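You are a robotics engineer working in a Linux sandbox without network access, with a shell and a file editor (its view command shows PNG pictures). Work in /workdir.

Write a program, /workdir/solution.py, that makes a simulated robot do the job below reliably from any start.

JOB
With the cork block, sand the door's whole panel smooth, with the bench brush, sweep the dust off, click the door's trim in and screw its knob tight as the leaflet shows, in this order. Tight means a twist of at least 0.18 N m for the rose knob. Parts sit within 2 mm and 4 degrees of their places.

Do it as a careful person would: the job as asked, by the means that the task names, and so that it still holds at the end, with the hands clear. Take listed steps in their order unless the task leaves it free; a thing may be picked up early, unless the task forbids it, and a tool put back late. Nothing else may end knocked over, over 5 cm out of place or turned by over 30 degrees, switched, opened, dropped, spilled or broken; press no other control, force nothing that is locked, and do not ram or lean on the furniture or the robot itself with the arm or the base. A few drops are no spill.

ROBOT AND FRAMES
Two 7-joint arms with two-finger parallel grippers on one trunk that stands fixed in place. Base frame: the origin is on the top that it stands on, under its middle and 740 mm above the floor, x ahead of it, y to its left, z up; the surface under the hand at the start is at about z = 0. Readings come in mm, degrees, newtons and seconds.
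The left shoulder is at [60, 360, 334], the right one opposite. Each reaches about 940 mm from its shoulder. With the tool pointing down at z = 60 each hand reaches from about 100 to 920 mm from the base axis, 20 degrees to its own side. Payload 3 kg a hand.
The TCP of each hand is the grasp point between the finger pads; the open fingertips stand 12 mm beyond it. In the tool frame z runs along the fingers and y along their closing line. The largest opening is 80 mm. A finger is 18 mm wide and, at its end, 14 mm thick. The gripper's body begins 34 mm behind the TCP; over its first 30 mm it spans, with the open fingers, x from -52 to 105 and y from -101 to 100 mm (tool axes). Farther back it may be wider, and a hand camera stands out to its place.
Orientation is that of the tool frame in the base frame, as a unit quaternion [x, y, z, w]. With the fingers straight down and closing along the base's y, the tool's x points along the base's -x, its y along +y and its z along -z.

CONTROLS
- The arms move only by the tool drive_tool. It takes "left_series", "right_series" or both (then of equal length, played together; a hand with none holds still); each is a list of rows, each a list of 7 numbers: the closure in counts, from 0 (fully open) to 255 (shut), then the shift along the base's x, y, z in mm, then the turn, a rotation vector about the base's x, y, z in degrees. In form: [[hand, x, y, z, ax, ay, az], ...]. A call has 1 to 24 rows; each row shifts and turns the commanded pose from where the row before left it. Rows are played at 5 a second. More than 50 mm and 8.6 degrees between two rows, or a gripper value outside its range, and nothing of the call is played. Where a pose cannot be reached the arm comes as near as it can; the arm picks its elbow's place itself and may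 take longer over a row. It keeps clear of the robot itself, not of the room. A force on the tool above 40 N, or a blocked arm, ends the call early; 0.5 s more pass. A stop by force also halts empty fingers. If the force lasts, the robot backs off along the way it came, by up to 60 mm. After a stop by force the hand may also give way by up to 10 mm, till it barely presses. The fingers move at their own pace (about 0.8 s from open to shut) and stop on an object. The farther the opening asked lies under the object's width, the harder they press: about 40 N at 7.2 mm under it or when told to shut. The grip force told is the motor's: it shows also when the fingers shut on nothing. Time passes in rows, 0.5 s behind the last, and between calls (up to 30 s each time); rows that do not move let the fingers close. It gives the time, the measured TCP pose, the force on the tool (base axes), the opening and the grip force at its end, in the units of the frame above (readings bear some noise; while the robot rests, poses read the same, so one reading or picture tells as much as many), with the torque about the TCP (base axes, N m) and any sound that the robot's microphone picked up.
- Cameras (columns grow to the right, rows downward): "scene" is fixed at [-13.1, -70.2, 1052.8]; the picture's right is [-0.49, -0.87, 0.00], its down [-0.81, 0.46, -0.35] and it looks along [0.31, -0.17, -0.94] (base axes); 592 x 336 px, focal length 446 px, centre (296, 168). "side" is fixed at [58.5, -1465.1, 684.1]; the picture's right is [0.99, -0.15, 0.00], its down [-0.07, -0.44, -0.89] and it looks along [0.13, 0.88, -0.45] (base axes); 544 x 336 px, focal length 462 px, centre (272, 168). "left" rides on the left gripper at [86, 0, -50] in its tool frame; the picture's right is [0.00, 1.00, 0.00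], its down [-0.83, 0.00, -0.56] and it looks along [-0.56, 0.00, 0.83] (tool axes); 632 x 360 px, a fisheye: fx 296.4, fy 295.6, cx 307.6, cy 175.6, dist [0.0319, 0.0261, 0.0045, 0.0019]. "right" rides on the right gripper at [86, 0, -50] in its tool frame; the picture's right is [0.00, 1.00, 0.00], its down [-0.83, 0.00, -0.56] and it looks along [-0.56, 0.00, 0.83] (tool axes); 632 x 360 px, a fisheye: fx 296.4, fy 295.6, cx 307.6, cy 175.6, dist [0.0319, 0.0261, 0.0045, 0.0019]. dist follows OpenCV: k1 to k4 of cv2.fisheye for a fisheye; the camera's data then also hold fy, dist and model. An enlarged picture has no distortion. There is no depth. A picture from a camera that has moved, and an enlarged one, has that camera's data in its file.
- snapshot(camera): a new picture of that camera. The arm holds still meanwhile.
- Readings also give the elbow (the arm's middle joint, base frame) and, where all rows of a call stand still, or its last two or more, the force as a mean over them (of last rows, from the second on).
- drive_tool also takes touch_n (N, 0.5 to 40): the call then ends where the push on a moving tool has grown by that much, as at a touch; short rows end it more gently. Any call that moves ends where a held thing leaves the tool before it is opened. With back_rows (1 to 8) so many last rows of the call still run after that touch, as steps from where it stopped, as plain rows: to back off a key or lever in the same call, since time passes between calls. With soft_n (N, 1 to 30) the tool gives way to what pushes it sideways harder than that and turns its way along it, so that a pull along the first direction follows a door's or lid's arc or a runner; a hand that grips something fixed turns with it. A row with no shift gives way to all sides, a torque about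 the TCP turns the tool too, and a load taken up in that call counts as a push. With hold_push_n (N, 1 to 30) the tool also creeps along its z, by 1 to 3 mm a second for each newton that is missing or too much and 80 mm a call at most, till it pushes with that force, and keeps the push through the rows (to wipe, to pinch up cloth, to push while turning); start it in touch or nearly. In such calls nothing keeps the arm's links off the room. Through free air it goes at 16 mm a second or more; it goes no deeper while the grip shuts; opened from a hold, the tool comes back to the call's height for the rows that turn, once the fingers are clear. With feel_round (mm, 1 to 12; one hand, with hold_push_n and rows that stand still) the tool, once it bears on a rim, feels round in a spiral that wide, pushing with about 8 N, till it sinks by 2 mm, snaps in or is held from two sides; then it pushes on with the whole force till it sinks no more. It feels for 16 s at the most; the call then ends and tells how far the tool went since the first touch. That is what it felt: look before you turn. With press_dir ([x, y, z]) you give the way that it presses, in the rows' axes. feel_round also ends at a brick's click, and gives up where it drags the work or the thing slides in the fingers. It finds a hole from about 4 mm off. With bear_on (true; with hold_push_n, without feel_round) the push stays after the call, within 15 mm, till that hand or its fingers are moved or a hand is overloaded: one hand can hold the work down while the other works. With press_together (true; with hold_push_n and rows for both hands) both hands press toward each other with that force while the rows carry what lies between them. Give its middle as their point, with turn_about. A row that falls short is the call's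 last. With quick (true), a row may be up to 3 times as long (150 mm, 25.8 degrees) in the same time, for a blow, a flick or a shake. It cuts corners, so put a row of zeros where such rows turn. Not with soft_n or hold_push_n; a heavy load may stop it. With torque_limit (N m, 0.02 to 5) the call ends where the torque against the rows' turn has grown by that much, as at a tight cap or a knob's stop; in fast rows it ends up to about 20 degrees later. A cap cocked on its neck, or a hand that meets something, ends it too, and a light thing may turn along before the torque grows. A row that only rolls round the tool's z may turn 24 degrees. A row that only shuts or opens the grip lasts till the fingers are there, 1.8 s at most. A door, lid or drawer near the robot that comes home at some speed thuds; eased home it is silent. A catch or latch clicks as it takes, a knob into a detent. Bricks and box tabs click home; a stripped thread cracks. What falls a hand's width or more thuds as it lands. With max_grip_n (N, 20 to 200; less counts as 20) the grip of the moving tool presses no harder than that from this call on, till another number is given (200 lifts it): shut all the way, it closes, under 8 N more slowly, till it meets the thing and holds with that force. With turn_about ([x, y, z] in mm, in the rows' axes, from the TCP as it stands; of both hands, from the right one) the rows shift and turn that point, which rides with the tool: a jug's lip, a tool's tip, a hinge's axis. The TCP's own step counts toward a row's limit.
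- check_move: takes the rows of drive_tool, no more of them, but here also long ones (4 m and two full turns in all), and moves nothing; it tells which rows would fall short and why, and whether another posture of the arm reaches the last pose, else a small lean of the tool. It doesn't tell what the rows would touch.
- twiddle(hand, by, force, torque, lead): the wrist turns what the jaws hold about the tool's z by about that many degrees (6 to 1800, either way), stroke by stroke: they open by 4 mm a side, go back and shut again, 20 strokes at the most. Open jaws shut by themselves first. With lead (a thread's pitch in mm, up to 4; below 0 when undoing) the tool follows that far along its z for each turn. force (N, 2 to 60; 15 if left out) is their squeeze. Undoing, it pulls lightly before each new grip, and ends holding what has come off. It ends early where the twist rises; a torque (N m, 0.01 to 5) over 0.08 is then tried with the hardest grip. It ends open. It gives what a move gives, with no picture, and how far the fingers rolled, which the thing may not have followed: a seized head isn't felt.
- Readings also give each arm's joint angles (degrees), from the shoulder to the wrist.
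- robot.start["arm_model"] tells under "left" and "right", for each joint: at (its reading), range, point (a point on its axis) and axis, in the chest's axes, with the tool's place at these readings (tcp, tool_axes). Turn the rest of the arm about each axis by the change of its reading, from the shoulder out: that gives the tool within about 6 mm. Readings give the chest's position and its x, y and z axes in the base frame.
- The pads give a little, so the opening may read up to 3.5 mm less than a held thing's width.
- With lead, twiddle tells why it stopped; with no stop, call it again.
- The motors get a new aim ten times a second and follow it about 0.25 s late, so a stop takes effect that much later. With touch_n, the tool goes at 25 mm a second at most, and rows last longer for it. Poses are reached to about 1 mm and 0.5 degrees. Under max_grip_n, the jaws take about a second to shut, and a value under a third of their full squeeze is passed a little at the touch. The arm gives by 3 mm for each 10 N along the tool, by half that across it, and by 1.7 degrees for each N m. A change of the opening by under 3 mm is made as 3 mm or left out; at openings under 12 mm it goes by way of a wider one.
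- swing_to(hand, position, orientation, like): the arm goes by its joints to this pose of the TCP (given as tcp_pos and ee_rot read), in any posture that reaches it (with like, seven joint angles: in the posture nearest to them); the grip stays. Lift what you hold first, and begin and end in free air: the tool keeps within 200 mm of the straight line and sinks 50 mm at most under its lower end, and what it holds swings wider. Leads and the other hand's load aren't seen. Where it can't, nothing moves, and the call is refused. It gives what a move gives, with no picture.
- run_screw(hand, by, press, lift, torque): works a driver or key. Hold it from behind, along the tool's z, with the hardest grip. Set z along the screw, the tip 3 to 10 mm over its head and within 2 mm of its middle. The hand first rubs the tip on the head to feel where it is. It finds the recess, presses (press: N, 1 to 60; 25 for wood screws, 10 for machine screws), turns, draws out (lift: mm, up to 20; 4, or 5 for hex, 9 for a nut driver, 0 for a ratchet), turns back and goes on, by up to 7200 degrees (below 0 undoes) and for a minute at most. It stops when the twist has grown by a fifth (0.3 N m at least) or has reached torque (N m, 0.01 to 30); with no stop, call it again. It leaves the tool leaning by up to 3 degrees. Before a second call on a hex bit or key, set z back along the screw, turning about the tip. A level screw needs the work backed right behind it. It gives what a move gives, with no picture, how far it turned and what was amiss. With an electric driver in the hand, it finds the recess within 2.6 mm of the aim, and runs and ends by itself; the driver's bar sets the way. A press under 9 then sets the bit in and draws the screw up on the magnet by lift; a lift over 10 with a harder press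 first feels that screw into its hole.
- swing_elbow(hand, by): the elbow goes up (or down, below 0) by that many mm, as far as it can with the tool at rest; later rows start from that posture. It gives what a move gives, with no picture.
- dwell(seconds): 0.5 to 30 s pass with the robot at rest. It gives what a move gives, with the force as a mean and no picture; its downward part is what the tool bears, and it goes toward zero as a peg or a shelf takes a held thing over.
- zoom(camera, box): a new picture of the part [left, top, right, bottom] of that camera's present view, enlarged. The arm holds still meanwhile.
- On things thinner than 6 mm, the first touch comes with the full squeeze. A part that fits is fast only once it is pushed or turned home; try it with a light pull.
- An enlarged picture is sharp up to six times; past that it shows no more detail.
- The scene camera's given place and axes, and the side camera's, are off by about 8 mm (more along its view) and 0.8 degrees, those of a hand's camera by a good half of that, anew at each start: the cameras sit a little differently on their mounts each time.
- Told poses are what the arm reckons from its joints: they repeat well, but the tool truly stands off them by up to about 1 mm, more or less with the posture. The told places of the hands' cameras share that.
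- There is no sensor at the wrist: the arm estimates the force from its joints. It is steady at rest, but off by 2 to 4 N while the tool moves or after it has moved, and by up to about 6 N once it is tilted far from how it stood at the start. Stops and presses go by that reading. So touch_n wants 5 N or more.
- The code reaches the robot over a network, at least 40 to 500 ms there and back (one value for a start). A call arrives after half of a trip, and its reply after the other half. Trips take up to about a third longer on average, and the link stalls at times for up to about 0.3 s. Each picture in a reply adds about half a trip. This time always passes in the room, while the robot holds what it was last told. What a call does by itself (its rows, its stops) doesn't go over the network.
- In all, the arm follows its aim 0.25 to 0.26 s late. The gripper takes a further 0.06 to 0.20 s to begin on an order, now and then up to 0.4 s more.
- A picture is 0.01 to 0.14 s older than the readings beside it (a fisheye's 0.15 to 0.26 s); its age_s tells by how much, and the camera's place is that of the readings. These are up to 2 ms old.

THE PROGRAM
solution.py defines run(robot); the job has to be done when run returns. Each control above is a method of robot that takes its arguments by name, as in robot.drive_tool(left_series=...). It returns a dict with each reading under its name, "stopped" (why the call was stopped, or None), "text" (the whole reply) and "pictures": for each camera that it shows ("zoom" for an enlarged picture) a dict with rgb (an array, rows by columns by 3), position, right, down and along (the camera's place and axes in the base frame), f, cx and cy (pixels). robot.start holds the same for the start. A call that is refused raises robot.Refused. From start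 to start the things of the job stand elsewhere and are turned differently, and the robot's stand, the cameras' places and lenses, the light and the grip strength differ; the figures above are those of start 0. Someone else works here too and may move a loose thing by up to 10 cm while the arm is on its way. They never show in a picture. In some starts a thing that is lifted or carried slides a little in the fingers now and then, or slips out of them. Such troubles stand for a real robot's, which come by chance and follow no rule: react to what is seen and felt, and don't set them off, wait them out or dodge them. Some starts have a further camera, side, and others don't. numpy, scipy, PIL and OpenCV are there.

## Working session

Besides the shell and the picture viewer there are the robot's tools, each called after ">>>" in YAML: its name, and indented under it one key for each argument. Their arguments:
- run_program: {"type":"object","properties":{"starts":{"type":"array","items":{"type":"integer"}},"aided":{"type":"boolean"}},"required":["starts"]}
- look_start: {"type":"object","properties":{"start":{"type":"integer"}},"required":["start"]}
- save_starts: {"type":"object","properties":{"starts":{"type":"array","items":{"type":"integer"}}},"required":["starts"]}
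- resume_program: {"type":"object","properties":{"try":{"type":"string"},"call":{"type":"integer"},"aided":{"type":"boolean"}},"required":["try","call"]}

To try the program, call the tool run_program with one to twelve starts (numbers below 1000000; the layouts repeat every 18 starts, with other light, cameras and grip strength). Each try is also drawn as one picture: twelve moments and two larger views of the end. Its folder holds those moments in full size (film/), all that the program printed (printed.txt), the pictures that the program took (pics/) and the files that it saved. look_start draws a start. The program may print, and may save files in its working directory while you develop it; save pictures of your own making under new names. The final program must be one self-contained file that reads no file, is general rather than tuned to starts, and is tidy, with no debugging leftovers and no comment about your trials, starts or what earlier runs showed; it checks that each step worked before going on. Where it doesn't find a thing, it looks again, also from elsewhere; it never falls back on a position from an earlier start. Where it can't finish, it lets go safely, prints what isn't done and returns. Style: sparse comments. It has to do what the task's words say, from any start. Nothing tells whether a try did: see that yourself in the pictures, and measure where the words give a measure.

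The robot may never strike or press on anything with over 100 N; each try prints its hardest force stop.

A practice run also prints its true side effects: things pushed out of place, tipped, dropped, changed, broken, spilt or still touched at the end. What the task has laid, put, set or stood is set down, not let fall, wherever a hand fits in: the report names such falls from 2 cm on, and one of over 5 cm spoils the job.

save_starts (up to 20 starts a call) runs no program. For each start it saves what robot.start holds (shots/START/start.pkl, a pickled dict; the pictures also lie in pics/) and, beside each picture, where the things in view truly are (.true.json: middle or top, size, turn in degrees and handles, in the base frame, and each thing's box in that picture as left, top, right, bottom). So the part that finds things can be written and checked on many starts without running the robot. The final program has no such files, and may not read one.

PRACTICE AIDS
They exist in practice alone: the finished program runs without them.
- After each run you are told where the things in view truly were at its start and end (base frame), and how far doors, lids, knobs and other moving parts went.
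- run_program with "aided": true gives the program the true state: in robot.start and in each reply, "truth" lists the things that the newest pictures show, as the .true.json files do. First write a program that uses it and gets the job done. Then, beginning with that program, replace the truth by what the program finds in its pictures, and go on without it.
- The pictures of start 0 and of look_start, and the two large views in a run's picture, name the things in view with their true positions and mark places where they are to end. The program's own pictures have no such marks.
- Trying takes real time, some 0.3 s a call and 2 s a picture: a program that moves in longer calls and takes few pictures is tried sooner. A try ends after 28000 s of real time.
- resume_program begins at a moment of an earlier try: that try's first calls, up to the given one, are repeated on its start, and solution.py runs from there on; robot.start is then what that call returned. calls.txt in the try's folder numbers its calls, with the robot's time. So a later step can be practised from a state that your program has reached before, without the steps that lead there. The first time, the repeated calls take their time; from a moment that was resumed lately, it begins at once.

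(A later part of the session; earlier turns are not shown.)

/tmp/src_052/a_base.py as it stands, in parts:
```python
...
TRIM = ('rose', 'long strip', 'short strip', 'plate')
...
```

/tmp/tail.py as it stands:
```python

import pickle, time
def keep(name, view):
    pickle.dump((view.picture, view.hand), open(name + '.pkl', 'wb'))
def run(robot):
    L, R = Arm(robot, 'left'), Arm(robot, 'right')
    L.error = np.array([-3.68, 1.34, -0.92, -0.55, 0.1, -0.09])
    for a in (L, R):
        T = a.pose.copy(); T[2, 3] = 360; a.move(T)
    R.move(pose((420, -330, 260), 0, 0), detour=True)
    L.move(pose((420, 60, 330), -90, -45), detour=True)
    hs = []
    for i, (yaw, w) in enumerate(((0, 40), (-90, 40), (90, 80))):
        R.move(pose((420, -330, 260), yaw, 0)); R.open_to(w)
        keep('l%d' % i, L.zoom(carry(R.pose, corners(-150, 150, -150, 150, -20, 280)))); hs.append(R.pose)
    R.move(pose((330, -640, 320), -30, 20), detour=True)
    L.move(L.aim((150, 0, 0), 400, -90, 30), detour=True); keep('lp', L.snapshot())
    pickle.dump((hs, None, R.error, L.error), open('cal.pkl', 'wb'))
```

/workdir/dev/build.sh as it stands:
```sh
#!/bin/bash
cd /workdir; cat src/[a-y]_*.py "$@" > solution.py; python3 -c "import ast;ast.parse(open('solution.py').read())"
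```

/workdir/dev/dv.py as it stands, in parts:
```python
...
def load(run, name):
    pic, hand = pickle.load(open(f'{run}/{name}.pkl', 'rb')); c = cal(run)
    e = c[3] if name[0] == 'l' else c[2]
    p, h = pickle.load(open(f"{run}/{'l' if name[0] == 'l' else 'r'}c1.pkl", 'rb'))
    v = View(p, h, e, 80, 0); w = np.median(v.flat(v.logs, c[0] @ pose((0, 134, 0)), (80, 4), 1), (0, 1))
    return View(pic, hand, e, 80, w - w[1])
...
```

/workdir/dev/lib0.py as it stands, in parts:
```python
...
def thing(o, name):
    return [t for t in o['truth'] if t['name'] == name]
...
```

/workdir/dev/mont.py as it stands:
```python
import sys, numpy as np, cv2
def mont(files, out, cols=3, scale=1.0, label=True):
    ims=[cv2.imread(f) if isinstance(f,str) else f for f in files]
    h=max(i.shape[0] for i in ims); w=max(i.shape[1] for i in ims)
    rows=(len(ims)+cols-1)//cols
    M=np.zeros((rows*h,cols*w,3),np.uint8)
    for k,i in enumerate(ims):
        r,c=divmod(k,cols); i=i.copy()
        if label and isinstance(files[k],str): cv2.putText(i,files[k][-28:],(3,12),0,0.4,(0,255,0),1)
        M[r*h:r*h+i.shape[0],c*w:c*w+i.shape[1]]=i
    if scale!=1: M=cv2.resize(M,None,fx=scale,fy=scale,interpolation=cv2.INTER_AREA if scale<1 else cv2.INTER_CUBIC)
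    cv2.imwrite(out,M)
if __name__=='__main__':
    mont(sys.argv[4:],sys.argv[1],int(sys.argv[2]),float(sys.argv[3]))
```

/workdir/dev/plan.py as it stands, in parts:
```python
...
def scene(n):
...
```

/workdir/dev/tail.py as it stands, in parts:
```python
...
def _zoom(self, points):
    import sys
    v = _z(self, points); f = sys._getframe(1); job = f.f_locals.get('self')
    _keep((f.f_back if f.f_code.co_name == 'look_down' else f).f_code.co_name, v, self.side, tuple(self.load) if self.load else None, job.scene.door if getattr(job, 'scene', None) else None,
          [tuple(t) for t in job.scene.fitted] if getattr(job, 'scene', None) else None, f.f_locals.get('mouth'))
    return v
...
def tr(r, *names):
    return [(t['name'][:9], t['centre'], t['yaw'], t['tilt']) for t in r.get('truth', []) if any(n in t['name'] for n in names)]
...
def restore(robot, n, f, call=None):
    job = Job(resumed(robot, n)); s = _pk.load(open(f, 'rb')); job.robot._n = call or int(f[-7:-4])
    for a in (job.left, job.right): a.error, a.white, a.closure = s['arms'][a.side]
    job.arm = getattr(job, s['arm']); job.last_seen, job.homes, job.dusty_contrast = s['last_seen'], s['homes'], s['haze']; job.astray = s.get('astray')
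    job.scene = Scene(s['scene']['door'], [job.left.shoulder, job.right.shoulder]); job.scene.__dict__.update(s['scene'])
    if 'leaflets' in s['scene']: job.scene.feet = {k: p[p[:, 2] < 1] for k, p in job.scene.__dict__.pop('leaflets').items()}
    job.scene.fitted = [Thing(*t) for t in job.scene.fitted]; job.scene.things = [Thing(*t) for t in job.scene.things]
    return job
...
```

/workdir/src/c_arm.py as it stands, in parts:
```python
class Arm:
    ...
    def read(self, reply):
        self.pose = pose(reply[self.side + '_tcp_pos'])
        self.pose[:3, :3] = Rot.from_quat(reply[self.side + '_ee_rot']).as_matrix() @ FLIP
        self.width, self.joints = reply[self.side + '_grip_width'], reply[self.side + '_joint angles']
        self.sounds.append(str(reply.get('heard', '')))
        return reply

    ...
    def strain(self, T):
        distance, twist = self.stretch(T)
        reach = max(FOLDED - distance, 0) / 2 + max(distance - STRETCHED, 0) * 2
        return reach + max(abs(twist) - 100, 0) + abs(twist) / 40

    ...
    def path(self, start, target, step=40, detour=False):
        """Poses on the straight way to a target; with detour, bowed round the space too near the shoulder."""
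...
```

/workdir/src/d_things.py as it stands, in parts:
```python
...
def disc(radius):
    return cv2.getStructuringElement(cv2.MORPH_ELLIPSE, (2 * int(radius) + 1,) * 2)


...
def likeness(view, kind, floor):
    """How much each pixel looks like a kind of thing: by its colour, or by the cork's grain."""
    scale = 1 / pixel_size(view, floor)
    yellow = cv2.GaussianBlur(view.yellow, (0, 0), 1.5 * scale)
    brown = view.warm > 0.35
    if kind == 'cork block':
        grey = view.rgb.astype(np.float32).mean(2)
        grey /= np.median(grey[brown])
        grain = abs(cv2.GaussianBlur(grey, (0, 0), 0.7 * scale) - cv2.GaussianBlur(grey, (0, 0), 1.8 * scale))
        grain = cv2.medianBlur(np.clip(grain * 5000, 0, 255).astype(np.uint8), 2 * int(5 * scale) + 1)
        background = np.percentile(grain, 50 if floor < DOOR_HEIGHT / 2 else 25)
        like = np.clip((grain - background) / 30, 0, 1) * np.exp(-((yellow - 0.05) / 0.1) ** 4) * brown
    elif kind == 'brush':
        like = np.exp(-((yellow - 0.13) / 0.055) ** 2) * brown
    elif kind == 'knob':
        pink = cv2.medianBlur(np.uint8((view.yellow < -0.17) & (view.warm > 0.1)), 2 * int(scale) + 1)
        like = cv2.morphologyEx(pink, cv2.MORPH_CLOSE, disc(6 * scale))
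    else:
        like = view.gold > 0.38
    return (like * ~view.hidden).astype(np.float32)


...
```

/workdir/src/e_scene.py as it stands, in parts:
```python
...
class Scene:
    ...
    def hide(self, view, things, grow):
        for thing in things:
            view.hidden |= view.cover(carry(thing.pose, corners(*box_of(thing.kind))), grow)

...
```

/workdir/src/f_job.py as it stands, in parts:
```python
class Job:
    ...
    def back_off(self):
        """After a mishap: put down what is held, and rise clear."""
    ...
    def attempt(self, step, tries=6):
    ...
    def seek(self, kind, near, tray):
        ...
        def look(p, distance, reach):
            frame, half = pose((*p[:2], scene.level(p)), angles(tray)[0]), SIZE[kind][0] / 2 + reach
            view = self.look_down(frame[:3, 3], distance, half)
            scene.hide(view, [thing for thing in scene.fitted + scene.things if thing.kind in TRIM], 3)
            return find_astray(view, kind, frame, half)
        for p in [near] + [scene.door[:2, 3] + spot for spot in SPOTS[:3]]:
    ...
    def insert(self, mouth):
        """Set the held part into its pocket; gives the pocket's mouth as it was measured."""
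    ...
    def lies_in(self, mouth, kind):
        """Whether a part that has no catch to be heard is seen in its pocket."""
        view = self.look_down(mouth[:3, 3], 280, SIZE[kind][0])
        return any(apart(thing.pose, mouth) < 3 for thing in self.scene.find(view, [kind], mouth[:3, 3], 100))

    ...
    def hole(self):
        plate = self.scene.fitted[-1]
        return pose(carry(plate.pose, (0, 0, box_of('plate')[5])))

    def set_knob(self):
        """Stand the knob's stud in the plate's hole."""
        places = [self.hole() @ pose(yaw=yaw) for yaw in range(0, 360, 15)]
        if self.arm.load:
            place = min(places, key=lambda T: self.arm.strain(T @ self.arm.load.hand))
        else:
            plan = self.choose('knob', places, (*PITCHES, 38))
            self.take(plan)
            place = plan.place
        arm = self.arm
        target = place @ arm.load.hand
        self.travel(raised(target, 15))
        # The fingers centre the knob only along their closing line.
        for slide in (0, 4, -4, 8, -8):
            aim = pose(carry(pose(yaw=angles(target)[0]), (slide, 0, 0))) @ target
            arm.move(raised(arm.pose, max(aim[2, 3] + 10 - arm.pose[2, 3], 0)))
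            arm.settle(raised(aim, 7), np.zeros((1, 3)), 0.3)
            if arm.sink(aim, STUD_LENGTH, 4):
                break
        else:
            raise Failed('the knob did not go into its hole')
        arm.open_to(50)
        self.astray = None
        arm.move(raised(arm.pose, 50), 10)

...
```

>>> run_program:
  starts: [46,47,48,49,50,51,52,53,54,55,56,57]

```text
start 46: the program ran to its end; ended at 879 s after 466 calls; force stops 1, the hardest at 40 N; side effects: none; picture: runs/053_start46/film.png
truly, at the start (base frame, mm): cork block middle [283.0, -570.0, 20.0], turned -8.0 degrees; rough door paint middle [335.0, -284.0, 31.0], turned -90.0 degrees; bench brush middle [287.0, -666.0, 25.0], turned 8.0 degrees; door dust middle [335.0, -284.0, 31.0], turned -90.0 degrees; leaf backplate middle [434.0, -651.0, 6.0], turned -72.0 degrees; corner rose middle [391.0, 89.0, 10.0], turned -82.0 degrees; corner rose middle [403.0, 34.0, 10.0], turned -92.0 degrees; corner rose middle [506.0, 121.0, 10.0], turned -72.0 degrees; corner rose middle [497.0, 48.0, 10.0], turned -86.0 degrees; long beading strip middle [313.0, -58.0, 8.0], turned 3.0 degrees; long beading strip middle [401.0, -11.0, 8.0], turned 2.0 degrees; short beading strip middle [228.0, 35.0, 8.0], turned -114.0 degrees; short beading strip middle [281.0, 105.0, 8.0], turned -78.0 degrees; rose knob middle [479.0, -571.0, 33.0], turned -81.0 degrees; knob holder middle [479.0, -571.0, 13.0], turned -81.0 degrees; door leaflet middle [591.0, -301.0, 133.0], turned -85.0 degrees
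truly, at the end (base frame, mm): cork block middle [284.0, -569.0, 20.0], turned -7.0 degrees; rough door paint middle [335.0, -284.0, 31.0], turned -90.0 degrees; bench brush middle [287.0, -666.0, 25.0], turned 7.0 degrees; door dust middle [335.0, -284.0, 31.0], turned -90.0 degrees; leaf backplate middle [335.0, -447.0, 30.0], turned -90.0 degrees; corner rose middle [409.0, -172.0, 35.0], turned -90.0 degrees; corner rose middle [261.0, -172.0, 35.0], turned -90.0 degrees; corner rose middle [409.0, -396.0, 35.0], turned -89.0 degrees; corner rose middle [261.0, -396.0, 35.0], turned -90.0 degrees; long beading strip middle [261.0, -284.0, 33.0], turned -90.0 degrees; long beading strip middle [409.0, -284.0, 33.0], turned -90.0 degrees; short beading strip middle [335.0, -396.0, 33.0], turned -90.0 degrees; short beading strip middle [335.0, -172.0, 33.0], turned -90.0 degrees; rose knob middle [335.0, -447.0, 43.0], turned -99.0 degrees; foam roller middle [385.0, 570.0, 50.0], turned 0.0 degrees; rose sleeve middle [285.0, 670.0, 48.0], turned 0.0 degrees
The job is done.

start 47: the program ran to its end; ended at 873 s after 460 calls; force stops 3, the hardest at 40 N; side effects: none; picture: runs/053_start47/film.png
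truly, at the start (base frame, mm): cork block middle [231.0, -572.0, 20.0], turned -6.0 degrees; rough door paint middle [335.0, -284.0, 31.0], turned -90.0 degrees; bench brush middle [300.0, -681.0, 25.0], turned -9.0 degrees; door dust middle [335.0, -284.0, 31.0], turned -90.0 degrees; leaf backplate middle [504.0, -604.0, 6.0], turned -75.0 degrees; corner rose middle [257.0, 48.0, 10.0], turned -71.0 degrees; corner rose middle [366.0, 44.0, 10.0], turned -86.0 degrees; corner rose middle [533.0, 105.0, 10.0], turned -113.0 degrees; corner rose middle [533.0, -11.0, 10.0], turned -58.0 degrees; long beading strip middle [367.0, -64.0, 8.0], turned -6.0 degrees; long beading strip middle [341.0, -13.0, 8.0], turned -5.0 degrees; short beading strip middle [175.0, -56.0, 8.0], turned -70.0 degrees; short beading strip middle [161.0, 106.0, 8.0], turned -98.0 degrees; rose knob middle [401.0, -581.0, 33.0], turned -82.0 degrees; door leaflet middle [583.0, -328.0, 133.0], turned -88.0 degrees; knob holder middle [401.0, -581.0, 13.0], turned -82.0 degrees
truly, at the end (base frame, mm): cork block middle [232.0, -570.0, 20.0], turned -5.0 degrees; rough door paint middle [335.0, -284.0, 31.0], turned -90.0 degrees; bench brush middle [301.0, -681.0, 25.0], turned -9.0 degrees; door dust middle [335.0, -284.0, 31.0], turned -90.0 degrees; leaf backplate middle [335.0, -447.0, 30.0], turned -90.0 degrees; corner rose middle [261.0, -172.0, 35.0], turned -90.0 degrees; corner rose middle [409.0, -396.0, 35.0], turned -90.0 degrees; corner rose middle [409.0, -172.0, 35.0], turned -90.0 degrees; corner rose middle [261.0, -396.0, 35.0], turned -90.0 degrees; long beading strip middle [409.0, -284.0, 33.0], turned -90.0 degrees; long beading strip middle [261.0, -284.0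, 33.0], turned -90.0 degrees; short beading strip middle [335.0, -396.0, 33.0], turned -90.0 degrees; short beading strip middle [335.0, -172.0, 33.0], turned -90.0 degrees; rose knob middle [335.0, -447.0, 43.0], turned -101.0 degrees; ribbed sleeve middle [395.0, 670.0, 48.0], turned 0.0 degrees; rose sleeve middle [285.0, 670.0, 48.0], turned 0.0 degrees
The job is done.

start 48: the program ran to its end; ended at 1044 s after 559 calls; force stops 0; side effects: none; picture: runs/053_start48/film.png
truly, at the start (base frame, mm): cork block middle [173.0, -580.0, 20.0], turned -4.0 degrees; rough door paint middle [335.0, -284.0, 31.0], turned -90.0 degrees; bench brush middle [291.0, -654.0, 25.0], turned 12.0 degrees; door dust middle [335.0, -284.0, 31.0], turned -90.0 degrees; leaf backplate middle [353.0, -556.0, 6.0], turned -72.0 degrees; corner rose middle [313.0, 52.0, 10.0], turned -96.0 degrees; corner rose middle [430.0, -13.0, 10.0], turned -97.0 degrees; corner rose middle [505.0, 104.0, 10.0], turned -60.0 degrees; corner rose middle [505.0, -18.0, 10.0], turned -76.0 degrees; long beading strip middle [344.0, -63.0, 8.0], turned 3.0 degrees; long beading strip middle [299.0, -4.0, 8.0], turned 3.0 degrees; short beading strip middle [189.0, 54.0, 8.0], turned -82.0 degrees; short beading strip middle [264.0, 126.0, 8.0], turned -95.0 degrees; rose knob middle [480.0, -562.0, 33.0], turned -91.0 degrees; door leaflet middle [576.0, -306.0, 133.0], turned -90.0 degrees; knob holder middle [480.0, -562.0, 13.0], turned -91.0 degrees
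truly, at the end (base frame, mm): cork block middle [173.0, -579.0, 20.0], turned -5.0 degrees; rough door paint middle [335.0, -284.0, 31.0], turned -90.0 degrees; bench brush middle [292.0, -655.0, 25.0], turned 12.0 degrees; door dust middle [335.0, -284.0, 31.0], turned -90.0 degrees; leaf backplate middle [335.0, -447.0, 30.0], turned -90.0 degrees; corner rose middle [261.0, -396.0, 35.0], turned -90.0 degrees; corner rose middle [409.0, -172.0, 35.0], turned -90.0 degrees; corner rose middle [409.0, -396.0, 35.0], turned -90.0 degrees; corner rose middle [261.0, -172.0, 35.0], turned -90.0 degrees; long beading strip middle [261.0, -284.0, 33.0], turned -90.0 degrees; long beading strip middle [409.0, -284.0, 33.0], turned 90.0 degrees; short beading strip middle [335.0, -396.0, 33.0], turned -90.0 degrees; short beading strip middle [335.0, -172.0, 33.0], turned -90.0 degrees; rose knob middle [335.0, -447.0, 43.0], turned -112.0 degrees; foam roller middle [385.0, 570.0, 50.0], turned 0.0 degrees; knob holder middle [480.0, -563.0, 13.0], turned -91.0 degrees
Trouble: the long strip slipped out of the fingers
Trouble: the short strip slipped out of the fingers
Trouble: the short strip slipped out of the fingers
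The job is done.

start 49: the program ran to its end; ended at 1144 s after 602 calls; force stops 4, the hardest at 40 N; side effects: none; picture: runs/053_start49/film.png
truly, at the start (base frame, mm): cork block middle [242.0, -591.0, 20.0], turned -5.0 degrees; rough door paint middle [335.0, -284.0, 31.0], turned -90.0 degrees; bench brush middle [405.0, -577.0, 25.0], turned 28.0 degrees; door dust middle [335.0, -284.0, 31.0], turned -90.0 degrees; leaf backplate middle [493.0, -676.0, 6.0], turned -98.0 degrees; corner rose middle [313.0, 97.0, 10.0], turned -107.0 degrees; corner rose middle [395.0, 70.0, 10.0], turned -121.0 degrees; corner rose middle [486.0, 106.0, 10.0], turned -100.0 degrees; corner rose middle [447.0, 44.0, 10.0], turned -92.0 degrees; long beading strip middle [367.0, -66.0, 8.0], turned 2.0 degrees; long beading strip middle [369.0, -18.0, 8.0], turned -8.0 degrees; short beading strip middle [174.0, 3.0, 8.0], turned -112.0 degrees; short beading strip middle [197.0, 61.0, 8.0], turned -90.0 degrees; rose knob middle [527.0, -487.0, 33.0], turned -99.0 degrees; door leaflet middle [587.0, -199.0, 133.0], turned -92.0 degrees; knob holder middle [527.0, -487.0, 13.0], turned -99.0 degrees
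truly, at the end (base frame, mm): cork block middle [242.0, -592.0, 20.0], turned -5.0 degrees; rough door paint middle [335.0, -284.0, 31.0], turned -90.0 degrees; bench brush middle [406.0, -579.0, 25.0], turned 28.0 degrees; door dust middle [335.0, -284.0, 31.0], turned -90.0 degrees; leaf backplate middle [335.0, -447.0, 31.0], turned -90.0 degrees; corner rose middle [261.0, -172.0, 35.0], turned -90.0 degrees; corner rose middle [261.0, -396.0, 35.0], turned -90.0 degrees; corner rose middle [409.0, -172.0, 35.0], turned -90.0 degrees; corner rose middle [409.0, -396.0, 35.0], turned -90.0 degrees; long beading strip middle [409.0, -284.0, 33.0], turned -90.0 degrees; long beading strip middle [261.0, -284.0, 33.0], turned -90.0 degrees; short beading strip middle [335.0, -172.0, 33.0], turned -90.0 degrees; short beading strip middle [335.0, -396.0, 33.0], turned -90.0 degrees; rose knob middle [335.0, -447.0, 49.0], turned -100.0 degrees; foam roller middle [385.0, 570.0, 50.0], turned 0.0 degrees; rose sleeve middle [285.0, 670.0, 48.0], turned 0.0 degrees
Trouble: the cork block slipped out of the fingers
Trouble: the knob slipped out of the fingers
Trouble: the knob was not found again
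Trouble: no knob was seen that can be taken
Trouble: no knob was seen that can be taken
Trouble: no knob was seen that can be taken
Trouble: no knob was seen that can be taken
Not done: setting the knob in; screwing the knob tight

start 50: the program ran to its end; ended at 1055 s after 544 calls; force stops 5, the hardest at 40 N; side effects: none; picture: runs/053_start50/film.png
truly, at the start (base frame, mm): cork block middle [203.0, -561.0, 20.0], turned -5.0 degrees; rough door paint middle [335.0, -284.0, 31.0], turned -90.0 degrees; bench brush middle [313.0, -670.0, 25.0], turned -19.0 degrees; door dust middle [335.0, -284.0, 31.0], turned -90.0 degrees; leaf backplate middle [451.0, -676.0, 6.0], turned -79.0 degrees; corner rose middle [319.0, 89.0, 10.0], turned -79.0 degrees; corner rose middle [379.0, 82.0, 10.0], turned -94.0 degrees; corner rose middle [457.0, 113.0, 10.0], turned -94.0 degrees; corner rose middle [456.0, 31.0, 10.0], turned -100.0 degrees; long beading strip middle [326.0, -79.0, 8.0], turned 0.0 degrees; long beading strip middle [367.0, -26.0, 8.0], turned 7.0 degrees; short beading strip middle [184.0, -6.0, 8.0], turned -119.0 degrees; short beading strip middle [222.0, 83.0, 8.0], turned -92.0 degrees; rose knob middle [555.0, -563.0, 33.0], turned -123.0 degrees; door leaflet middle [591.0, -199.0, 133.0], turned -90.0 degrees; knob holder middle [555.0, -563.0, 13.0], turned -123.0 degrees
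truly, at the end (base frame, mm): cork block middle [203.0, -561.0, 20.0], turned -6.0 degrees; rough door paint middle [335.0, -284.0, 31.0], turned -90.0 degrees; bench brush middle [314.0, -670.0, 25.0], turned -19.0 degrees; door dust middle [335.0, -284.0, 31.0], turned -90.0 degrees; leaf backplate middle [335.0, -447.0, 30.0], turned -90.0 degrees; corner rose middle [261.0, -396.0, 35.0], turned -90.0 degrees; corner rose middle [261.0, -172.0, 35.0], turned -90.0 degrees; corner rose middle [409.0, -396.0, 35.0], turned -90.0 degrees; corner rose middle [409.0, -172.0, 35.0], turned -90.0 degrees; long beading strip middle [409.0, -284.0, 33.0], turned 90.0 degrees; long beading strip middle [261.0, -284.0, 33.0], turned -90.0 degrees; short beading strip middle [335.0, -172.0, 33.0], turned -90.0 degrees; short beading strip middle [335.0, -396.0, 33.0], turned -90.0 degrees; rose knob middle [335.0, -447.0, 43.0], turned -145.0 degrees; foam roller middle [385.0, 570.0, 50.0], turned 0.0 degrees; ribbed sleeve middle [395.0, 670.0, 48.0], turned 0.0 degrees
Trouble: the long strip slipped out of the fingers
The job is done.

start 51: the program ran to its end; ended at 998 s after 472 calls; force stops 1, the hardest at 40 N; side effects: none; picture: runs/053_start51/film.png
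truly, at the start (base frame, mm): cork block middle [359.0, -586.0, 20.0], turned -10.0 degrees; rough door paint middle [335.0, -284.0, 31.0], turned -90.0 degrees; bench brush middle [258.0, -682.0, 25.0], turned 0.0 degrees; door dust middle [335.0, -284.0, 31.0], turned -90.0 degrees; leaf backplate middle [487.0, -644.0, 6.0], turned -98.0 degrees; corner rose middle [368.0, 89.0, 10.0], turned -82.0 degrees; corner rose middle [382.0, 15.0, 10.0], turned -71.0 degrees; corner rose middle [544.0, -6.0, 10.0], turned -119.0 degrees; corner rose middle [426.0, 79.0, 10.0], turned -72.0 degrees; long beading strip middle [287.0, -75.0, 8.0], turned 9.0 degrees; long beading strip middle [247.0, -17.0, 8.0], turned -6.0 degrees; short beading strip middle [241.0, 43.0, 8.0], turned -91.0 degrees; short beading strip middle [204.0, 109.0, 8.0], turned -100.0 degrees; rose knob middle [486.0, -576.0, 33.0], turned -103.0 degrees; knob holder middle [486.0, -576.0, 13.0], turned -103.0 degrees; door leaflet middle [577.0, -288.0, 133.0], turned -88.0 degrees
truly, at the end (base frame, mm): cork block middle [359.0, -586.0, 20.0], turned -9.0 degrees; rough door paint middle [335.0, -284.0, 31.0], turned -90.0 degrees; bench brush middle [258.0, -682.0, 25.0], turned 0.0 degrees; door dust middle [335.0, -284.0, 31.0], turned -90.0 degrees; leaf backplate middle [335.0, -447.0, 30.0], turned -90.0 degrees; corner rose middle [409.0, -172.0, 35.0], turned -90.0 degrees; corner rose middle [261.0, -396.0, 35.0], turned -90.0 degrees; corner rose middle [261.0, -172.0, 35.0], turned -90.0 degrees; corner rose middle [409.0, -396.0, 35.0], turned -90.0 degrees; long beading strip middle [409.0, -284.0, 33.0], turned -90.0 degrees; long beading strip middle [261.0, -284.0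, 33.0], turned -90.0 degrees; short beading strip middle [335.0, -396.0, 33.0], turned -90.0 degrees; short beading strip middle [335.0, -172.0, 33.0], turned -90.0 degrees; rose knob middle [335.0, -447.0, 43.0], turned -135.0 degrees; knob holder middle [486.0, -576.0, 13.0], turned -103.0 degrees; roller frame middle [325.0, 400.0, 74.0], turned -90.0 degrees
The job is done.

start 52: the program ran to its end; ended at 976 s after 475 calls; force stops 3, the hardest at 40 N; side effects: none; picture: runs/053_start52/film.png
truly, at the start (base frame, mm): cork block middle [307.0, -575.0, 20.0], turned -2.0 degrees; rough door paint middle [335.0, -284.0, 31.0], turned -90.0 degrees; bench brush middle [270.0, -669.0, 25.0], turned 14.0 degrees; door dust middle [335.0, -284.0, 31.0], turned -90.0 degrees; leaf backplate middle [520.0, -655.0, 6.0], turned -125.0 degrees; corner rose middle [375.0, 115.0, 10.0], turned -91.0 degrees; corner rose middle [390.0, 49.0, 10.0], turned -59.0 degrees; corner rose middle [554.0, 107.0, 10.0], turned -92.0 degrees; corner rose middle [544.0, 38.0, 10.0], turned -98.0 degrees; long beading strip middle [279.0, -75.0, 8.0], turned -4.0 degrees; long beading strip middle [386.0, -16.0, 8.0], turned -5.0 degrees; short beading strip middle [265.0, 42.0, 8.0], turned -94.0 degrees; short beading strip middle [258.0, 107.0, 8.0], turned -110.0 degrees; rose knob middle [413.0, -580.0, 33.0], turned -94.0 degrees; door leaflet middle [590.0, -367.0, 133.0], turned -88.0 degrees; knob holder middle [413.0, -580.0, 13.0], turned -94.0 degrees
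truly, at the end (base frame, mm): cork block middle [308.0, -575.0, 20.0], turned -3.0 degrees; rough door paint middle [335.0, -284.0, 31.0], turned -90.0 degrees; bench brush middle [270.0, -670.0, 25.0], turned 13.0 degrees; door dust middle [335.0, -284.0, 31.0], turned -90.0 degrees; leaf backplate middle [335.0, -447.0, 30.0], turned -90.0 degrees; corner rose middle [261.0, -172.0, 35.0], turned -90.0 degrees; corner rose middle [261.0, -396.0, 35.0], turned -90.0 degrees; corner rose middle [409.0, -172.0, 35.0], turned -90.0 degrees; corner rose middle [409.0, -396.0, 35.0], turned -90.0 degrees; long beading strip middle [409.0, -284.0, 33.0], turned -90.0 degrees; long beading strip middle [261.0, -284.0, 33.0], turned -90.0 degrees; short beading strip middle [335.0, -396.0, 33.0], turned -90.0 degrees; short beading strip middle [335.0, -172.0, 33.0], turned -90.0 degrees; rose knob middle [335.0, -447.0, 43.0], turned -116.0 degrees; foam roller middle [385.0, 570.0, 50.0], turned 0.0 degrees; ribbed sleeve middle [395.0, 670.0, 48.0], turned 0.0 degrees
The job is done.

start 53: the program ran to its end; ended at 887 s after 466 calls; force stops 0; side effects: none; picture: runs/053_start53/film.png
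truly, at the start (base frame, mm): cork block middle [384.0, -557.0, 20.0], turned 1.0 degrees; rough door paint middle [335.0, -284.0, 31.0], turned -90.0 degrees; bench brush middle [278.0, -671.0, 25.0], turned 9.0 degrees; door dust middle [335.0, -284.0, 31.0], turned -90.0 degrees; leaf backplate middle [521.0, -631.0, 6.0], turned -102.0 degrees; corner rose middle [385.0, 106.0, 10.0], turned -99.0 degrees; corner rose middle [388.0, 55.0, 10.0], turned -80.0 degrees; corner rose middle [537.0, 116.0, 10.0], turned -67.0 degrees; corner rose middle [554.0, 30.0, 10.0], turned -110.0 degrees; long beading strip middle [322.0, -74.0, 8.0], turned 4.0 degrees; long beading strip middle [281.0, -18.0, 8.0], turned -2.0 degrees; short beading strip middle [264.0, 56.0, 8.0], turned -92.0 degrees; short beading strip middle [264.0, 116.0, 8.0], turned -97.0 degrees; rose knob middle [546.0, -531.0, 33.0], turned -122.0 degrees; knob holder middle [546.0, -531.0, 13.0], turned -122.0 degrees; door leaflet middle [608.0, -221.0, 133.0], turned -88.0 degrees
truly, at the end (base frame, mm): cork block middle [385.0, -559.0, 20.0], turned 0.0 degrees; rough door paint middle [335.0, -284.0, 31.0], turned -90.0 degrees; bench brush middle [279.0, -672.0, 25.0], turned 9.0 degrees; door dust middle [335.0, -284.0, 31.0], turned -90.0 degrees; leaf backplate middle [335.0, -447.0, 30.0], turned -90.0 degrees; corner rose middle [261.0, -396.0, 35.0], turned 180.0 degrees; corner rose middle [409.0, -396.0, 35.0], turned -90.0 degrees; corner rose middle [261.0, -172.0, 35.0], turned -90.0 degrees; corner rose middle [409.0, -172.0, 35.0], turned -90.0 degrees; long beading strip middle [409.0, -284.0, 33.0], turned -90.0 degrees; long beading strip middle [261.0, -284.0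, 33.0], turned -90.0 degrees; short beading strip middle [335.0, -396.0, 33.0], turned -90.0 degrees; short beading strip middle [335.0, -172.0, 33.0], turned -90.0 degrees; rose knob middle [335.0, -447.0, 43.0], turned -145.0 degrees; foam roller middle [385.0, 570.0, 50.0], turned 0.0 degrees; roller frame middle [325.0, 400.0, 74.0], turned -90.0 degrees
The job is done.

start 54: the program ran to its end; ended at 1294 s after 603 calls; force stops 1, the hardest at 40 N; side effects: none; picture: runs/053_start54/film.png
truly, at the start (base frame, mm): cork block middle [285.0, -575.0, 20.0], turned 10.0 degrees; rough door paint middle [335.0, -284.0, 31.0], turned -90.0 degrees; bench brush middle [218.0, -677.0, 25.0], turned -18.0 degrees; door dust middle [335.0, -284.0, 31.0], turned -90.0 degrees; leaf backplate middle [346.0, -671.0, 6.0], turned -82.0 degrees; corner rose middle [345.0, 103.0, 10.0], turned -61.0 degrees; corner rose middle [358.0, 31.0, 10.0], turned -85.0 degrees; corner rose middle [562.0, 47.0, 10.0], turned -117.0 degrees; corner rose middle [448.0, 72.0, 10.0], turned -59.0 degrees; long beading strip middle [421.0, -60.0, 8.0], turned -3.0 degrees; long beading strip middle [334.0, -18.0, 8.0], turned 4.0 degrees; short beading strip middle [261.0, 24.0, 8.0], turned -86.0 degrees; short beading strip middle [233.0, 80.0, 8.0], turned -64.0 degrees; rose knob middle [409.0, -561.0, 33.0], turned -90.0 degrees; door leaflet middle [585.0, -343.0, 133.0], turned -92.0 degrees; knob holder middle [409.0, -561.0, 13.0], turned -90.0 degrees
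truly, at the end (base frame, mm): cork block middle [285.0, -575.0, 20.0], turned 9.0 degrees; rough door paint middle [335.0, -284.0, 31.0], turned -90.0 degrees; bench brush middle [219.0, -677.0, 25.0], turned -18.0 degrees; door dust middle [335.0, -284.0, 31.0], turned -90.0 degrees; leaf backplate middle [335.0, -447.0, 30.0], turned -90.0 degrees; corner rose middle [409.0, -172.0, 35.0], turned -90.0 degrees; corner rose middle [261.0, -172.0, 35.0], turned -90.0 degrees; corner rose middle [409.0, -396.0, 35.0], turned -90.0 degrees; corner rose middle [261.0, -396.0, 35.0], turned -90.0 degrees; long beading strip middle [409.0, -284.0, 33.0], turned -90.0 degrees; long beading strip middle [261.0, -284.0, 33.0], turned -90.0 degrees; short beading strip middle [335.0, -396.0, 33.0], turned -90.0 degrees; short beading strip middle [335.0, -172.0, 33.0], turned -90.0 degrees; rose knob middle [335.0, -447.0, 43.0], turned -110.0 degrees; foam roller middle [385.0, 570.0, 50.0], turned 0.0 degrees; ribbed sleeve middle [395.0, 670.0, 48.0], turned 0.0 degrees
Trouble: the rose slipped out of the fingers
Trouble: the hand met something
Trouble: the rose slipped out of the fingers
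The job is done.

start 55: the program ran to its end; ended at 896 s after 484 calls; force stops 1, the hardest at 40 N; side effects: none; picture: runs/053_start55/film.png
truly, at the start (base frame, mm): cork block middle [337.0, -560.0, 20.0], turned 4.0 degrees; rough door paint middle [335.0, -284.0, 31.0], turned -90.0 degrees; bench brush middle [310.0, -656.0, 25.0], turned -3.0 degrees; door dust middle [335.0, -284.0, 31.0], turned -90.0 degrees; leaf backplate middle [487.0, -629.0, 6.0], turned -90.0 degrees; corner rose middle [293.0, 111.0, 10.0], turned -114.0 degrees; corner rose middle [346.0, 38.0, 10.0], turned -109.0 degrees; corner rose middle [523.0, 116.0, 10.0], turned -129.0 degrees; corner rose middle [409.0, 86.0, 10.0], turned -64.0 degrees; long beading strip middle [352.0, -74.0, 8.0], turned -5.0 degrees; long beading strip middle [414.0, -20.0, 8.0], turned -2.0 degrees; short beading strip middle [209.0, 19.0, 8.0], turned -81.0 degrees; short beading strip middle [175.0, 81.0, 8.0], turned -63.0 degrees; rose knob middle [464.0, -559.0, 33.0], turned -66.0 degrees; door leaflet middle [581.0, -269.0, 133.0], turned -90.0 degrees; knob holder middle [464.0, -559.0, 13.0], turned -66.0 degrees
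truly, at the end (base frame, mm): cork block middle [338.0, -563.0, 20.0], turned 3.0 degrees; rough door paint middle [335.0, -284.0, 31.0], turned -90.0 degrees; bench brush middle [311.0, -656.0, 25.0], turned -3.0 degrees; door dust middle [335.0, -284.0, 31.0], turned -90.0 degrees; leaf backplate middle [335.0, -447.0, 30.0], turned -90.0 degrees; corner rose middle [409.0, -396.0, 35.0], turned -89.0 degrees; corner rose middle [261.0, -172.0, 35.0], turned -90.0 degrees; corner rose middle [409.0, -172.0, 35.0], turned -90.0 degrees; corner rose middle [261.0, -396.0, 35.0], turned -90.0 degrees; long beading strip middle [409.0, -284.0, 33.0], turned -90.0 degrees; long beading strip middle [261.0, -284.0, 33.0], turned -90.0 degrees; short beading strip middle [335.0, -172.0, 33.0], turned -90.0 degrees; short beading strip middle [335.0, -396.0, 33.0], turned -90.0 degrees; rose knob middle [335.0, -447.0, 43.0], turned -84.0 degrees; foam roller middle [385.0, 570.0, 50.0], turned 0.0 degrees; rose sleeve middle [285.0, 670.0, 48.0], turned 0.0 degrees
The job is done.

start 56: the program ran to its end; ended at 865 s after 471 calls; force stops 2, the hardest at 40 N; side effects: none; picture: runs/053_start56/film.png
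truly, at the start (base frame, mm): cork block middle [289.0, -582.0, 20.0], turned 18.0 degrees; rough door paint middle [335.0, -284.0, 31.0], turned -90.0 degrees; bench brush middle [304.0, -669.0, 25.0], turned -5.0 degrees; door dust middle [335.0, -284.0, 31.0], turned -90.0 degrees; leaf backplate middle [421.0, -576.0, 6.0], turned -103.0 degrees; corner rose middle [293.0, 89.0, 10.0], turned -112.0 degrees; corner rose middle [378.0, 44.0, 10.0], turned -105.0 degrees; corner rose middle [521.0, 82.0, 10.0], turned -129.0 degrees; corner rose middle [441.0, 45.0, 10.0], turned -61.0 degrees; long beading strip middle [319.0, -77.0, 8.0], turned -4.0 degrees; long beading strip middle [395.0, -7.0, 8.0], turned -2.0 degrees; short beading strip middle [162.0, 25.0, 8.0], turned -102.0 degrees; short beading strip middle [202.0, -37.0, 8.0], turned -95.0 degrees; rose knob middle [505.0, -575.0, 33.0], turned -87.0 degrees; door leaflet middle [592.0, -255.0, 133.0], turned -93.0 degrees; knob holder middle [505.0, -575.0, 13.0], turned -87.0 degrees
truly, at the end (base frame, mm): cork block middle [290.0, -582.0, 20.0], turned 19.0 degrees; rough door paint middle [335.0, -284.0, 31.0], turned -90.0 degrees; bench brush middle [305.0, -669.0, 25.0], turned -6.0 degrees; door dust middle [335.0, -284.0, 31.0], turned -90.0 degrees; leaf backplate middle [335.0, -447.0, 30.0], turned -90.0 degrees; corner rose middle [261.0, -172.0, 35.0], turned -90.0 degrees; corner rose middle [409.0, -172.0, 35.0], turned -90.0 degrees; corner rose middle [409.0, -396.0, 35.0], turned -90.0 degrees; corner rose middle [261.0, -396.0, 35.0], turned -90.0 degrees; long beading strip middle [409.0, -284.0, 33.0], turned -90.0 degrees; long beading strip middle [261.0, -284.0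, 33.0], turned -90.0 degrees; short beading strip middle [335.0, -172.0, 33.0], turned -90.0 degrees; short beading strip middle [335.0, -396.0, 33.0], turned -90.0 degrees; rose knob middle [335.0, -447.0, 43.0], turned -109.0 degrees; foam roller middle [385.0, 570.0, 50.0], turned 0.0 degrees; ribbed sleeve middle [395.0, 670.0, 48.0], turned 0.0 degrees
The job is done.

start 57: the program ran to its end; ended at 1056 s after 497 calls; force stops 1, the hardest at 40 N; side effects: none; picture: runs/053_start57/film.png
truly, at the start (base frame, mm): cork block middle [208.0, -550.0, 20.0], turned -24.0 degrees; rough door paint middle [335.0, -284.0, 31.0], turned -90.0 degrees; bench brush middle [245.0, -667.0, 25.0], turned 16.0 degrees; door dust middle [335.0, -284.0, 31.0], turned -90.0 degrees; leaf backplate middle [365.0, -677.0, 6.0], turned -83.0 degrees; corner rose middle [391.0, 91.0, 10.0], turned -95.0 degrees; corner rose middle [383.0, 40.0, 10.0], turned -104.0 degrees; corner rose middle [527.0, -6.0, 10.0], turned -82.0 degrees; corner rose middle [439.0, 38.0, 10.0], turned -60.0 degrees; long beading strip middle [325.0, -73.0, 8.0], turned 2.0 degrees; long beading strip middle [377.0, -12.0, 8.0], turned -3.0 degrees; short beading strip middle [210.0, -5.0, 8.0], turned -112.0 degrees; short beading strip middle [294.0, 79.0, 8.0], turned -56.0 degrees; rose knob middle [514.0, -568.0, 33.0], turned -92.0 degrees; door leaflet middle [575.0, -255.0, 133.0], turned -87.0 degrees; knob holder middle [514.0, -568.0, 13.0], turned -92.0 degrees
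truly, at the end (base frame, mm): cork block middle [131.0, -569.0, 20.0], turned -29.0 degrees; rough door paint middle [335.0, -284.0, 31.0], turned -90.0 degrees; bench brush middle [246.0, -668.0, 25.0], turned 15.0 degrees; door dust middle [335.0, -284.0, 31.0], turned -90.0 degrees; leaf backplate middle [335.0, -447.0, 30.0], turned -90.0 degrees; corner rose middle [261.0, -172.0, 35.0], turned -91.0 degrees; corner rose middle [409.0, -396.0, 35.0], turned -90.0 degrees; corner rose middle [409.0, -172.0, 35.0], turned -90.0 degrees; corner rose middle [261.0, -396.0, 35.0], turned -90.0 degrees; long beading strip middle [409.0, -284.0, 33.0], turned -90.0 degrees; long beading strip middle [261.0, -284.0, 33.0], turned -90.0 degrees; short beading strip middle [335.0, -172.0, 33.0], turned -90.0 degrees; short beading strip middle [335.0, -396.0, 33.0], turned -90.0 degrees; rose knob middle [335.0, -447.0, 43.0], turned -112.0 degrees; foam roller middle [385.0, 570.0, 50.0], turned 0.0 degrees; rose sleeve middle [285.0, 670.0, 48.0], turned 0.0 degrees
Trouble: the fingers did not close on the cork block
The job is done.
```

```bash
cd /workdir; ls runs/053_start49 runs/053_start49/pics | tail -50 | tr '\n' ' '; echo; grep -n -i "left the tool\|snapshot\|zoom" runs/053_start49/calls.txt | tail -42 | cut -c1-120 | head -20; sed -n '/^5[0-9][0-9]/p' runs/053_start49/calls.txt | head -3 | cut -c1-400
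```

```text
552_zoom.json 552_zoom.png 558_zoom.json 558_zoom.png 563_zoom.json 563_zoom.png 566_zoom.json 566_zoom.png 571_zoom.json 571_zoom.png 577_zoom.json 577_zoom.png 580_zoom.json 580_zoom.png 583_zoom.json 583_zoom.png 588_zoom.json 588_zoom.png 593_zoom.json 593_zoom.png 596_zoom.json 596_zoom.png 601_zoom.json 601_zoom.png 606_zoom.json 606_zoom.png 609_zoom.json 609_zoom.png 612_zoom.json 612_zoom.png 617_zoom.json 617_zoom.png 622_zoom.json 622_zoom.png 625_zoom.json 625_zoom.png 630_zoom.json 630_zoom.png 636_zoom.json 636_zoom.png 639_zoom.json 639_zoom.png 642_zoom.json 642_zoom.png 647_zoom.json 647_zoom.png 652_zoom.json 652_zoom.png 655_zoom.json 655_zoom.png 
365:365 702.8 s zoom
387:387 742.7 s zoom
390:390 749.9 s zoom
399:399 765.4 s zoom
420:420 802.8 s zoom
423:423 808.6 s zoom
433:433 825.9 s zoom
449:449 852.7 s zoom
452:452 857.7 s zoom
455:455 864.9 s zoom
474:474 904.9 s zoom
477:477 908.6 s zoom
481:481 916.7 s zoom
484:484 921.8 s zoom
489:489 928.6 s zoom
493:493 936.6 s zoom
496:496 941.9 s zoom
499:499 946.6 s zoom
505:505 962.0 s zoom
510:510 972.5 s zoom
500 952.6 s drive_tool
501 955.0 s swing_to
502 958.0 s swing_to
```

```bash
cd /workdir; sed -n '448,493p' runs/053_start49/calls.txt | awk '{printf "%s:%s:%s ", $1,$2,substr($4,1,5)}'; echo; ls runs/053_start49/pics | grep png | awk -F_ '$1>485 && $1<550' | tr '\n' ' '; ls runs/053_start49
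```

```text
448:852.5:drive 449:852.7:zoom 450:856.6:drive 451:857.5:drive 452:857.7:zoom 453:859.7:drive 454:864.6:drive 455:864.9:zoom 456:866.5:drive 457:868.1:drive 458:869.7:drive 459:873.0:drive 460:874.9:drive 461:876.3:drive 462:879.4:drive 463:880.5:drive 464:882.2:drive 465:884.0:drive 466:885.7:drive 467:889.7:drive 468:894.4:drive 469:895.4:drive 470:896.5:drive 471:897.9:drive 472:903.1:drive 473:904.6:drive 474:904.9:zoom 475:907.6:drive 476:908.5:drive 477:908.6:zoom 478:914.4:drive 479:915.6:drive 480:916.5:drive 481:916.7:zoom 482:920.6:drive 483:921.5:drive 484:921.8:zoom 485:922.8:drive 486:923.9:drive 487:927.5:drive 488:928.4:drive 489:928.6:zoom 490:934.6:drive 491:935.5:drive 492:936.4:drive 493:936.6:zoom 
500_zoom.png 503_zoom.png 506_zoom.png 526_zoom.png 529_zoom.png 533_zoom.png 536_zoom.png 541_zoom.png 545_zoom.png 549_zoom.png calls.txt
film
film.png
pics
printed.txt
solution.py
```

```bash
cd /workdir; python3 - <<'E'
import sys; sys.path.insert(0,'dev')
from mont import mont
import cv2
fs=['506','526','529','536']
mont([cv2.imread(f'runs/053_start49/pics/{f}_zoom.png') for f in fs],'dev/m1.png',4,0.5)
E
```

```text
(no output)
```

View /workdir/dev/m1.png

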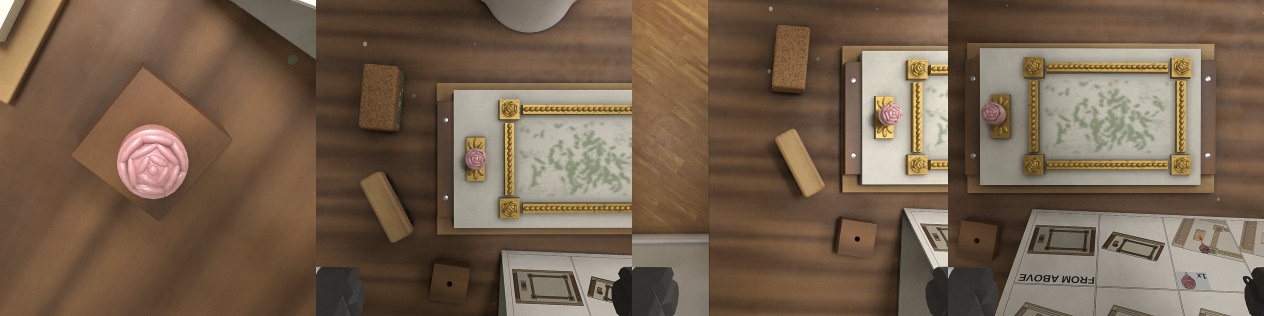

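```bash
cd /workdir; cp -r src /tmp/src_053; python3 - <<'E'
def sub(f, pairs):
    p='src/'+f; s=open(p).read()
    for a,b in pairs:
        assert s.count(a)==1,(f,a,s.count(a))
        s=s.replace(a,b)
    open(p,'w').write(s)
sub('d_things.py',[
("        like = cv2.morphologyEx(pink, cv2.MORPH_CLOSE, disc(6 * scale))\n",
 "        return np.float32(cv2.morphologyEx(pink, cv2.MORPH_CLOSE, disc(6 * scale)))\n"),
])
sub('f_job.py',[
("            scene.hide(view, [thing for thing in scene.fitted + scene.things if thing.kind in TRIM], 3)\n",
 "            if kind != 'knob':\n                scene.hide(view, [thing for thing in scene.fitted + scene.things if thing.kind in TRIM], 3)\n"),
("""        if self.arm.load:
            place = min(places, key=lambda T: self.arm.strain(T @ self.arm.load.hand))
        else:
""","""        if self.arm.load:
            place = min(places, key=lambda T: self.arm.strain(T @ self.arm.load.hand))
        elif self.astray and self.lies_in(self.hole(), 'knob'):
            self.astray = None
            return
        else:
"""),
('"""Whether a part that has no catch to be heard is seen in its pocket."""','"""Whether a part that has no catch to be heard is seen in its place."""'),
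])
E
dev/build.sh dev/tail.py
```

```text
(no output)
```

>>> run_program:
  starts: [49]

```text
start 49: the program ran to its end; ended at 975 s after 486 calls; force stops 2, the hardest at 40 N; side effects: none; picture: runs/054_start49/film.png
truly, at the start (base frame, mm): cork block middle [242.0, -591.0, 20.0], turned -5.0 degrees; rough door paint middle [335.0, -284.0, 31.0], turned -90.0 degrees; bench brush middle [405.0, -577.0, 25.0], turned 28.0 degrees; door dust middle [335.0, -284.0, 31.0], turned -90.0 degrees; leaf backplate middle [493.0, -676.0, 6.0], turned -98.0 degrees; corner rose middle [313.0, 97.0, 10.0], turned -107.0 degrees; corner rose middle [395.0, 70.0, 10.0], turned -121.0 degrees; corner rose middle [486.0, 106.0, 10.0], turned -100.0 degrees; corner rose middle [447.0, 44.0, 10.0], turned -92.0 degrees; long beading strip middle [367.0, -66.0, 8.0], turned 2.0 degrees; long beading strip middle [369.0, -18.0, 8.0], turned -8.0 degrees; short beading strip middle [174.0, 3.0, 8.0], turned -112.0 degrees; short beading strip middle [197.0, 61.0, 8.0], turned -90.0 degrees; rose knob middle [527.0, -487.0, 33.0], turned -99.0 degrees; door leaflet middle [587.0, -199.0, 133.0], turned -92.0 degrees; knob holder middle [527.0, -487.0, 13.0], turned -99.0 degrees
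truly, at the end (base frame, mm): cork block middle [243.0, -592.0, 20.0], turned -5.0 degrees; rough door paint middle [335.0, -284.0, 31.0], turned -90.0 degrees; bench brush middle [407.0, -578.0, 25.0], turned 28.0 degrees; door dust middle [335.0, -284.0, 31.0], turned -90.0 degrees; leaf backplate middle [335.0, -447.0, 30.0], turned -90.0 degrees; corner rose middle [261.0, -396.0, 35.0], turned -90.0 degrees; corner rose middle [261.0, -172.0, 35.0], turned -90.0 degrees; corner rose middle [409.0, -172.0, 35.0], turned -90.0 degrees; corner rose middle [409.0, -396.0, 35.0], turned -90.0 degrees; long beading strip middle [409.0, -284.0, 33.0], turned -90.0 degrees; long beading strip middle [261.0, -284.0, 33.0], turned -90.0 degrees; short beading strip middle [335.0, -172.0, 33.0], turned -90.0 degrees; short beading strip middle [335.0, -396.0, 33.0], turned -90.0 degrees; rose knob middle [335.0, -447.0, 43.0], turned -113.0 degrees; foam roller middle [385.0, 570.0, 50.0], turned 0.0 degrees; rose sleeve middle [285.0, 670.0, 48.0], turned 0.0 degrees
Trouble: the fingers did not close on the long strip
The job is done.
```

```bash
cd /workdir; grep "== call" runs/054_start49/log.txt | tail -3; cat > dev/exp12.py <<'E'

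def run(robot):
    import glob
    print(robot.start['text'][:900])
    print(tr(robot.start, 'rose knob'))
    job = restore(robot, 49, sorted(glob.glob('/workdir/runs/054_start49/state_*.pkl'))[-2])
    job.astray = 'knob'; job.arm = job.right; job.arm.closure = 255
    job.back_off()
    print(job.attempt(job.set_knob, 3), job.attempt(job.screw_knob, 3))
E
dev/build.sh dev/tail.py dev/exp12.py
```

```text
== call 407 t786 set_knob
== call 433 t837 screw_knob
== call 485 t972 <lambda>
```

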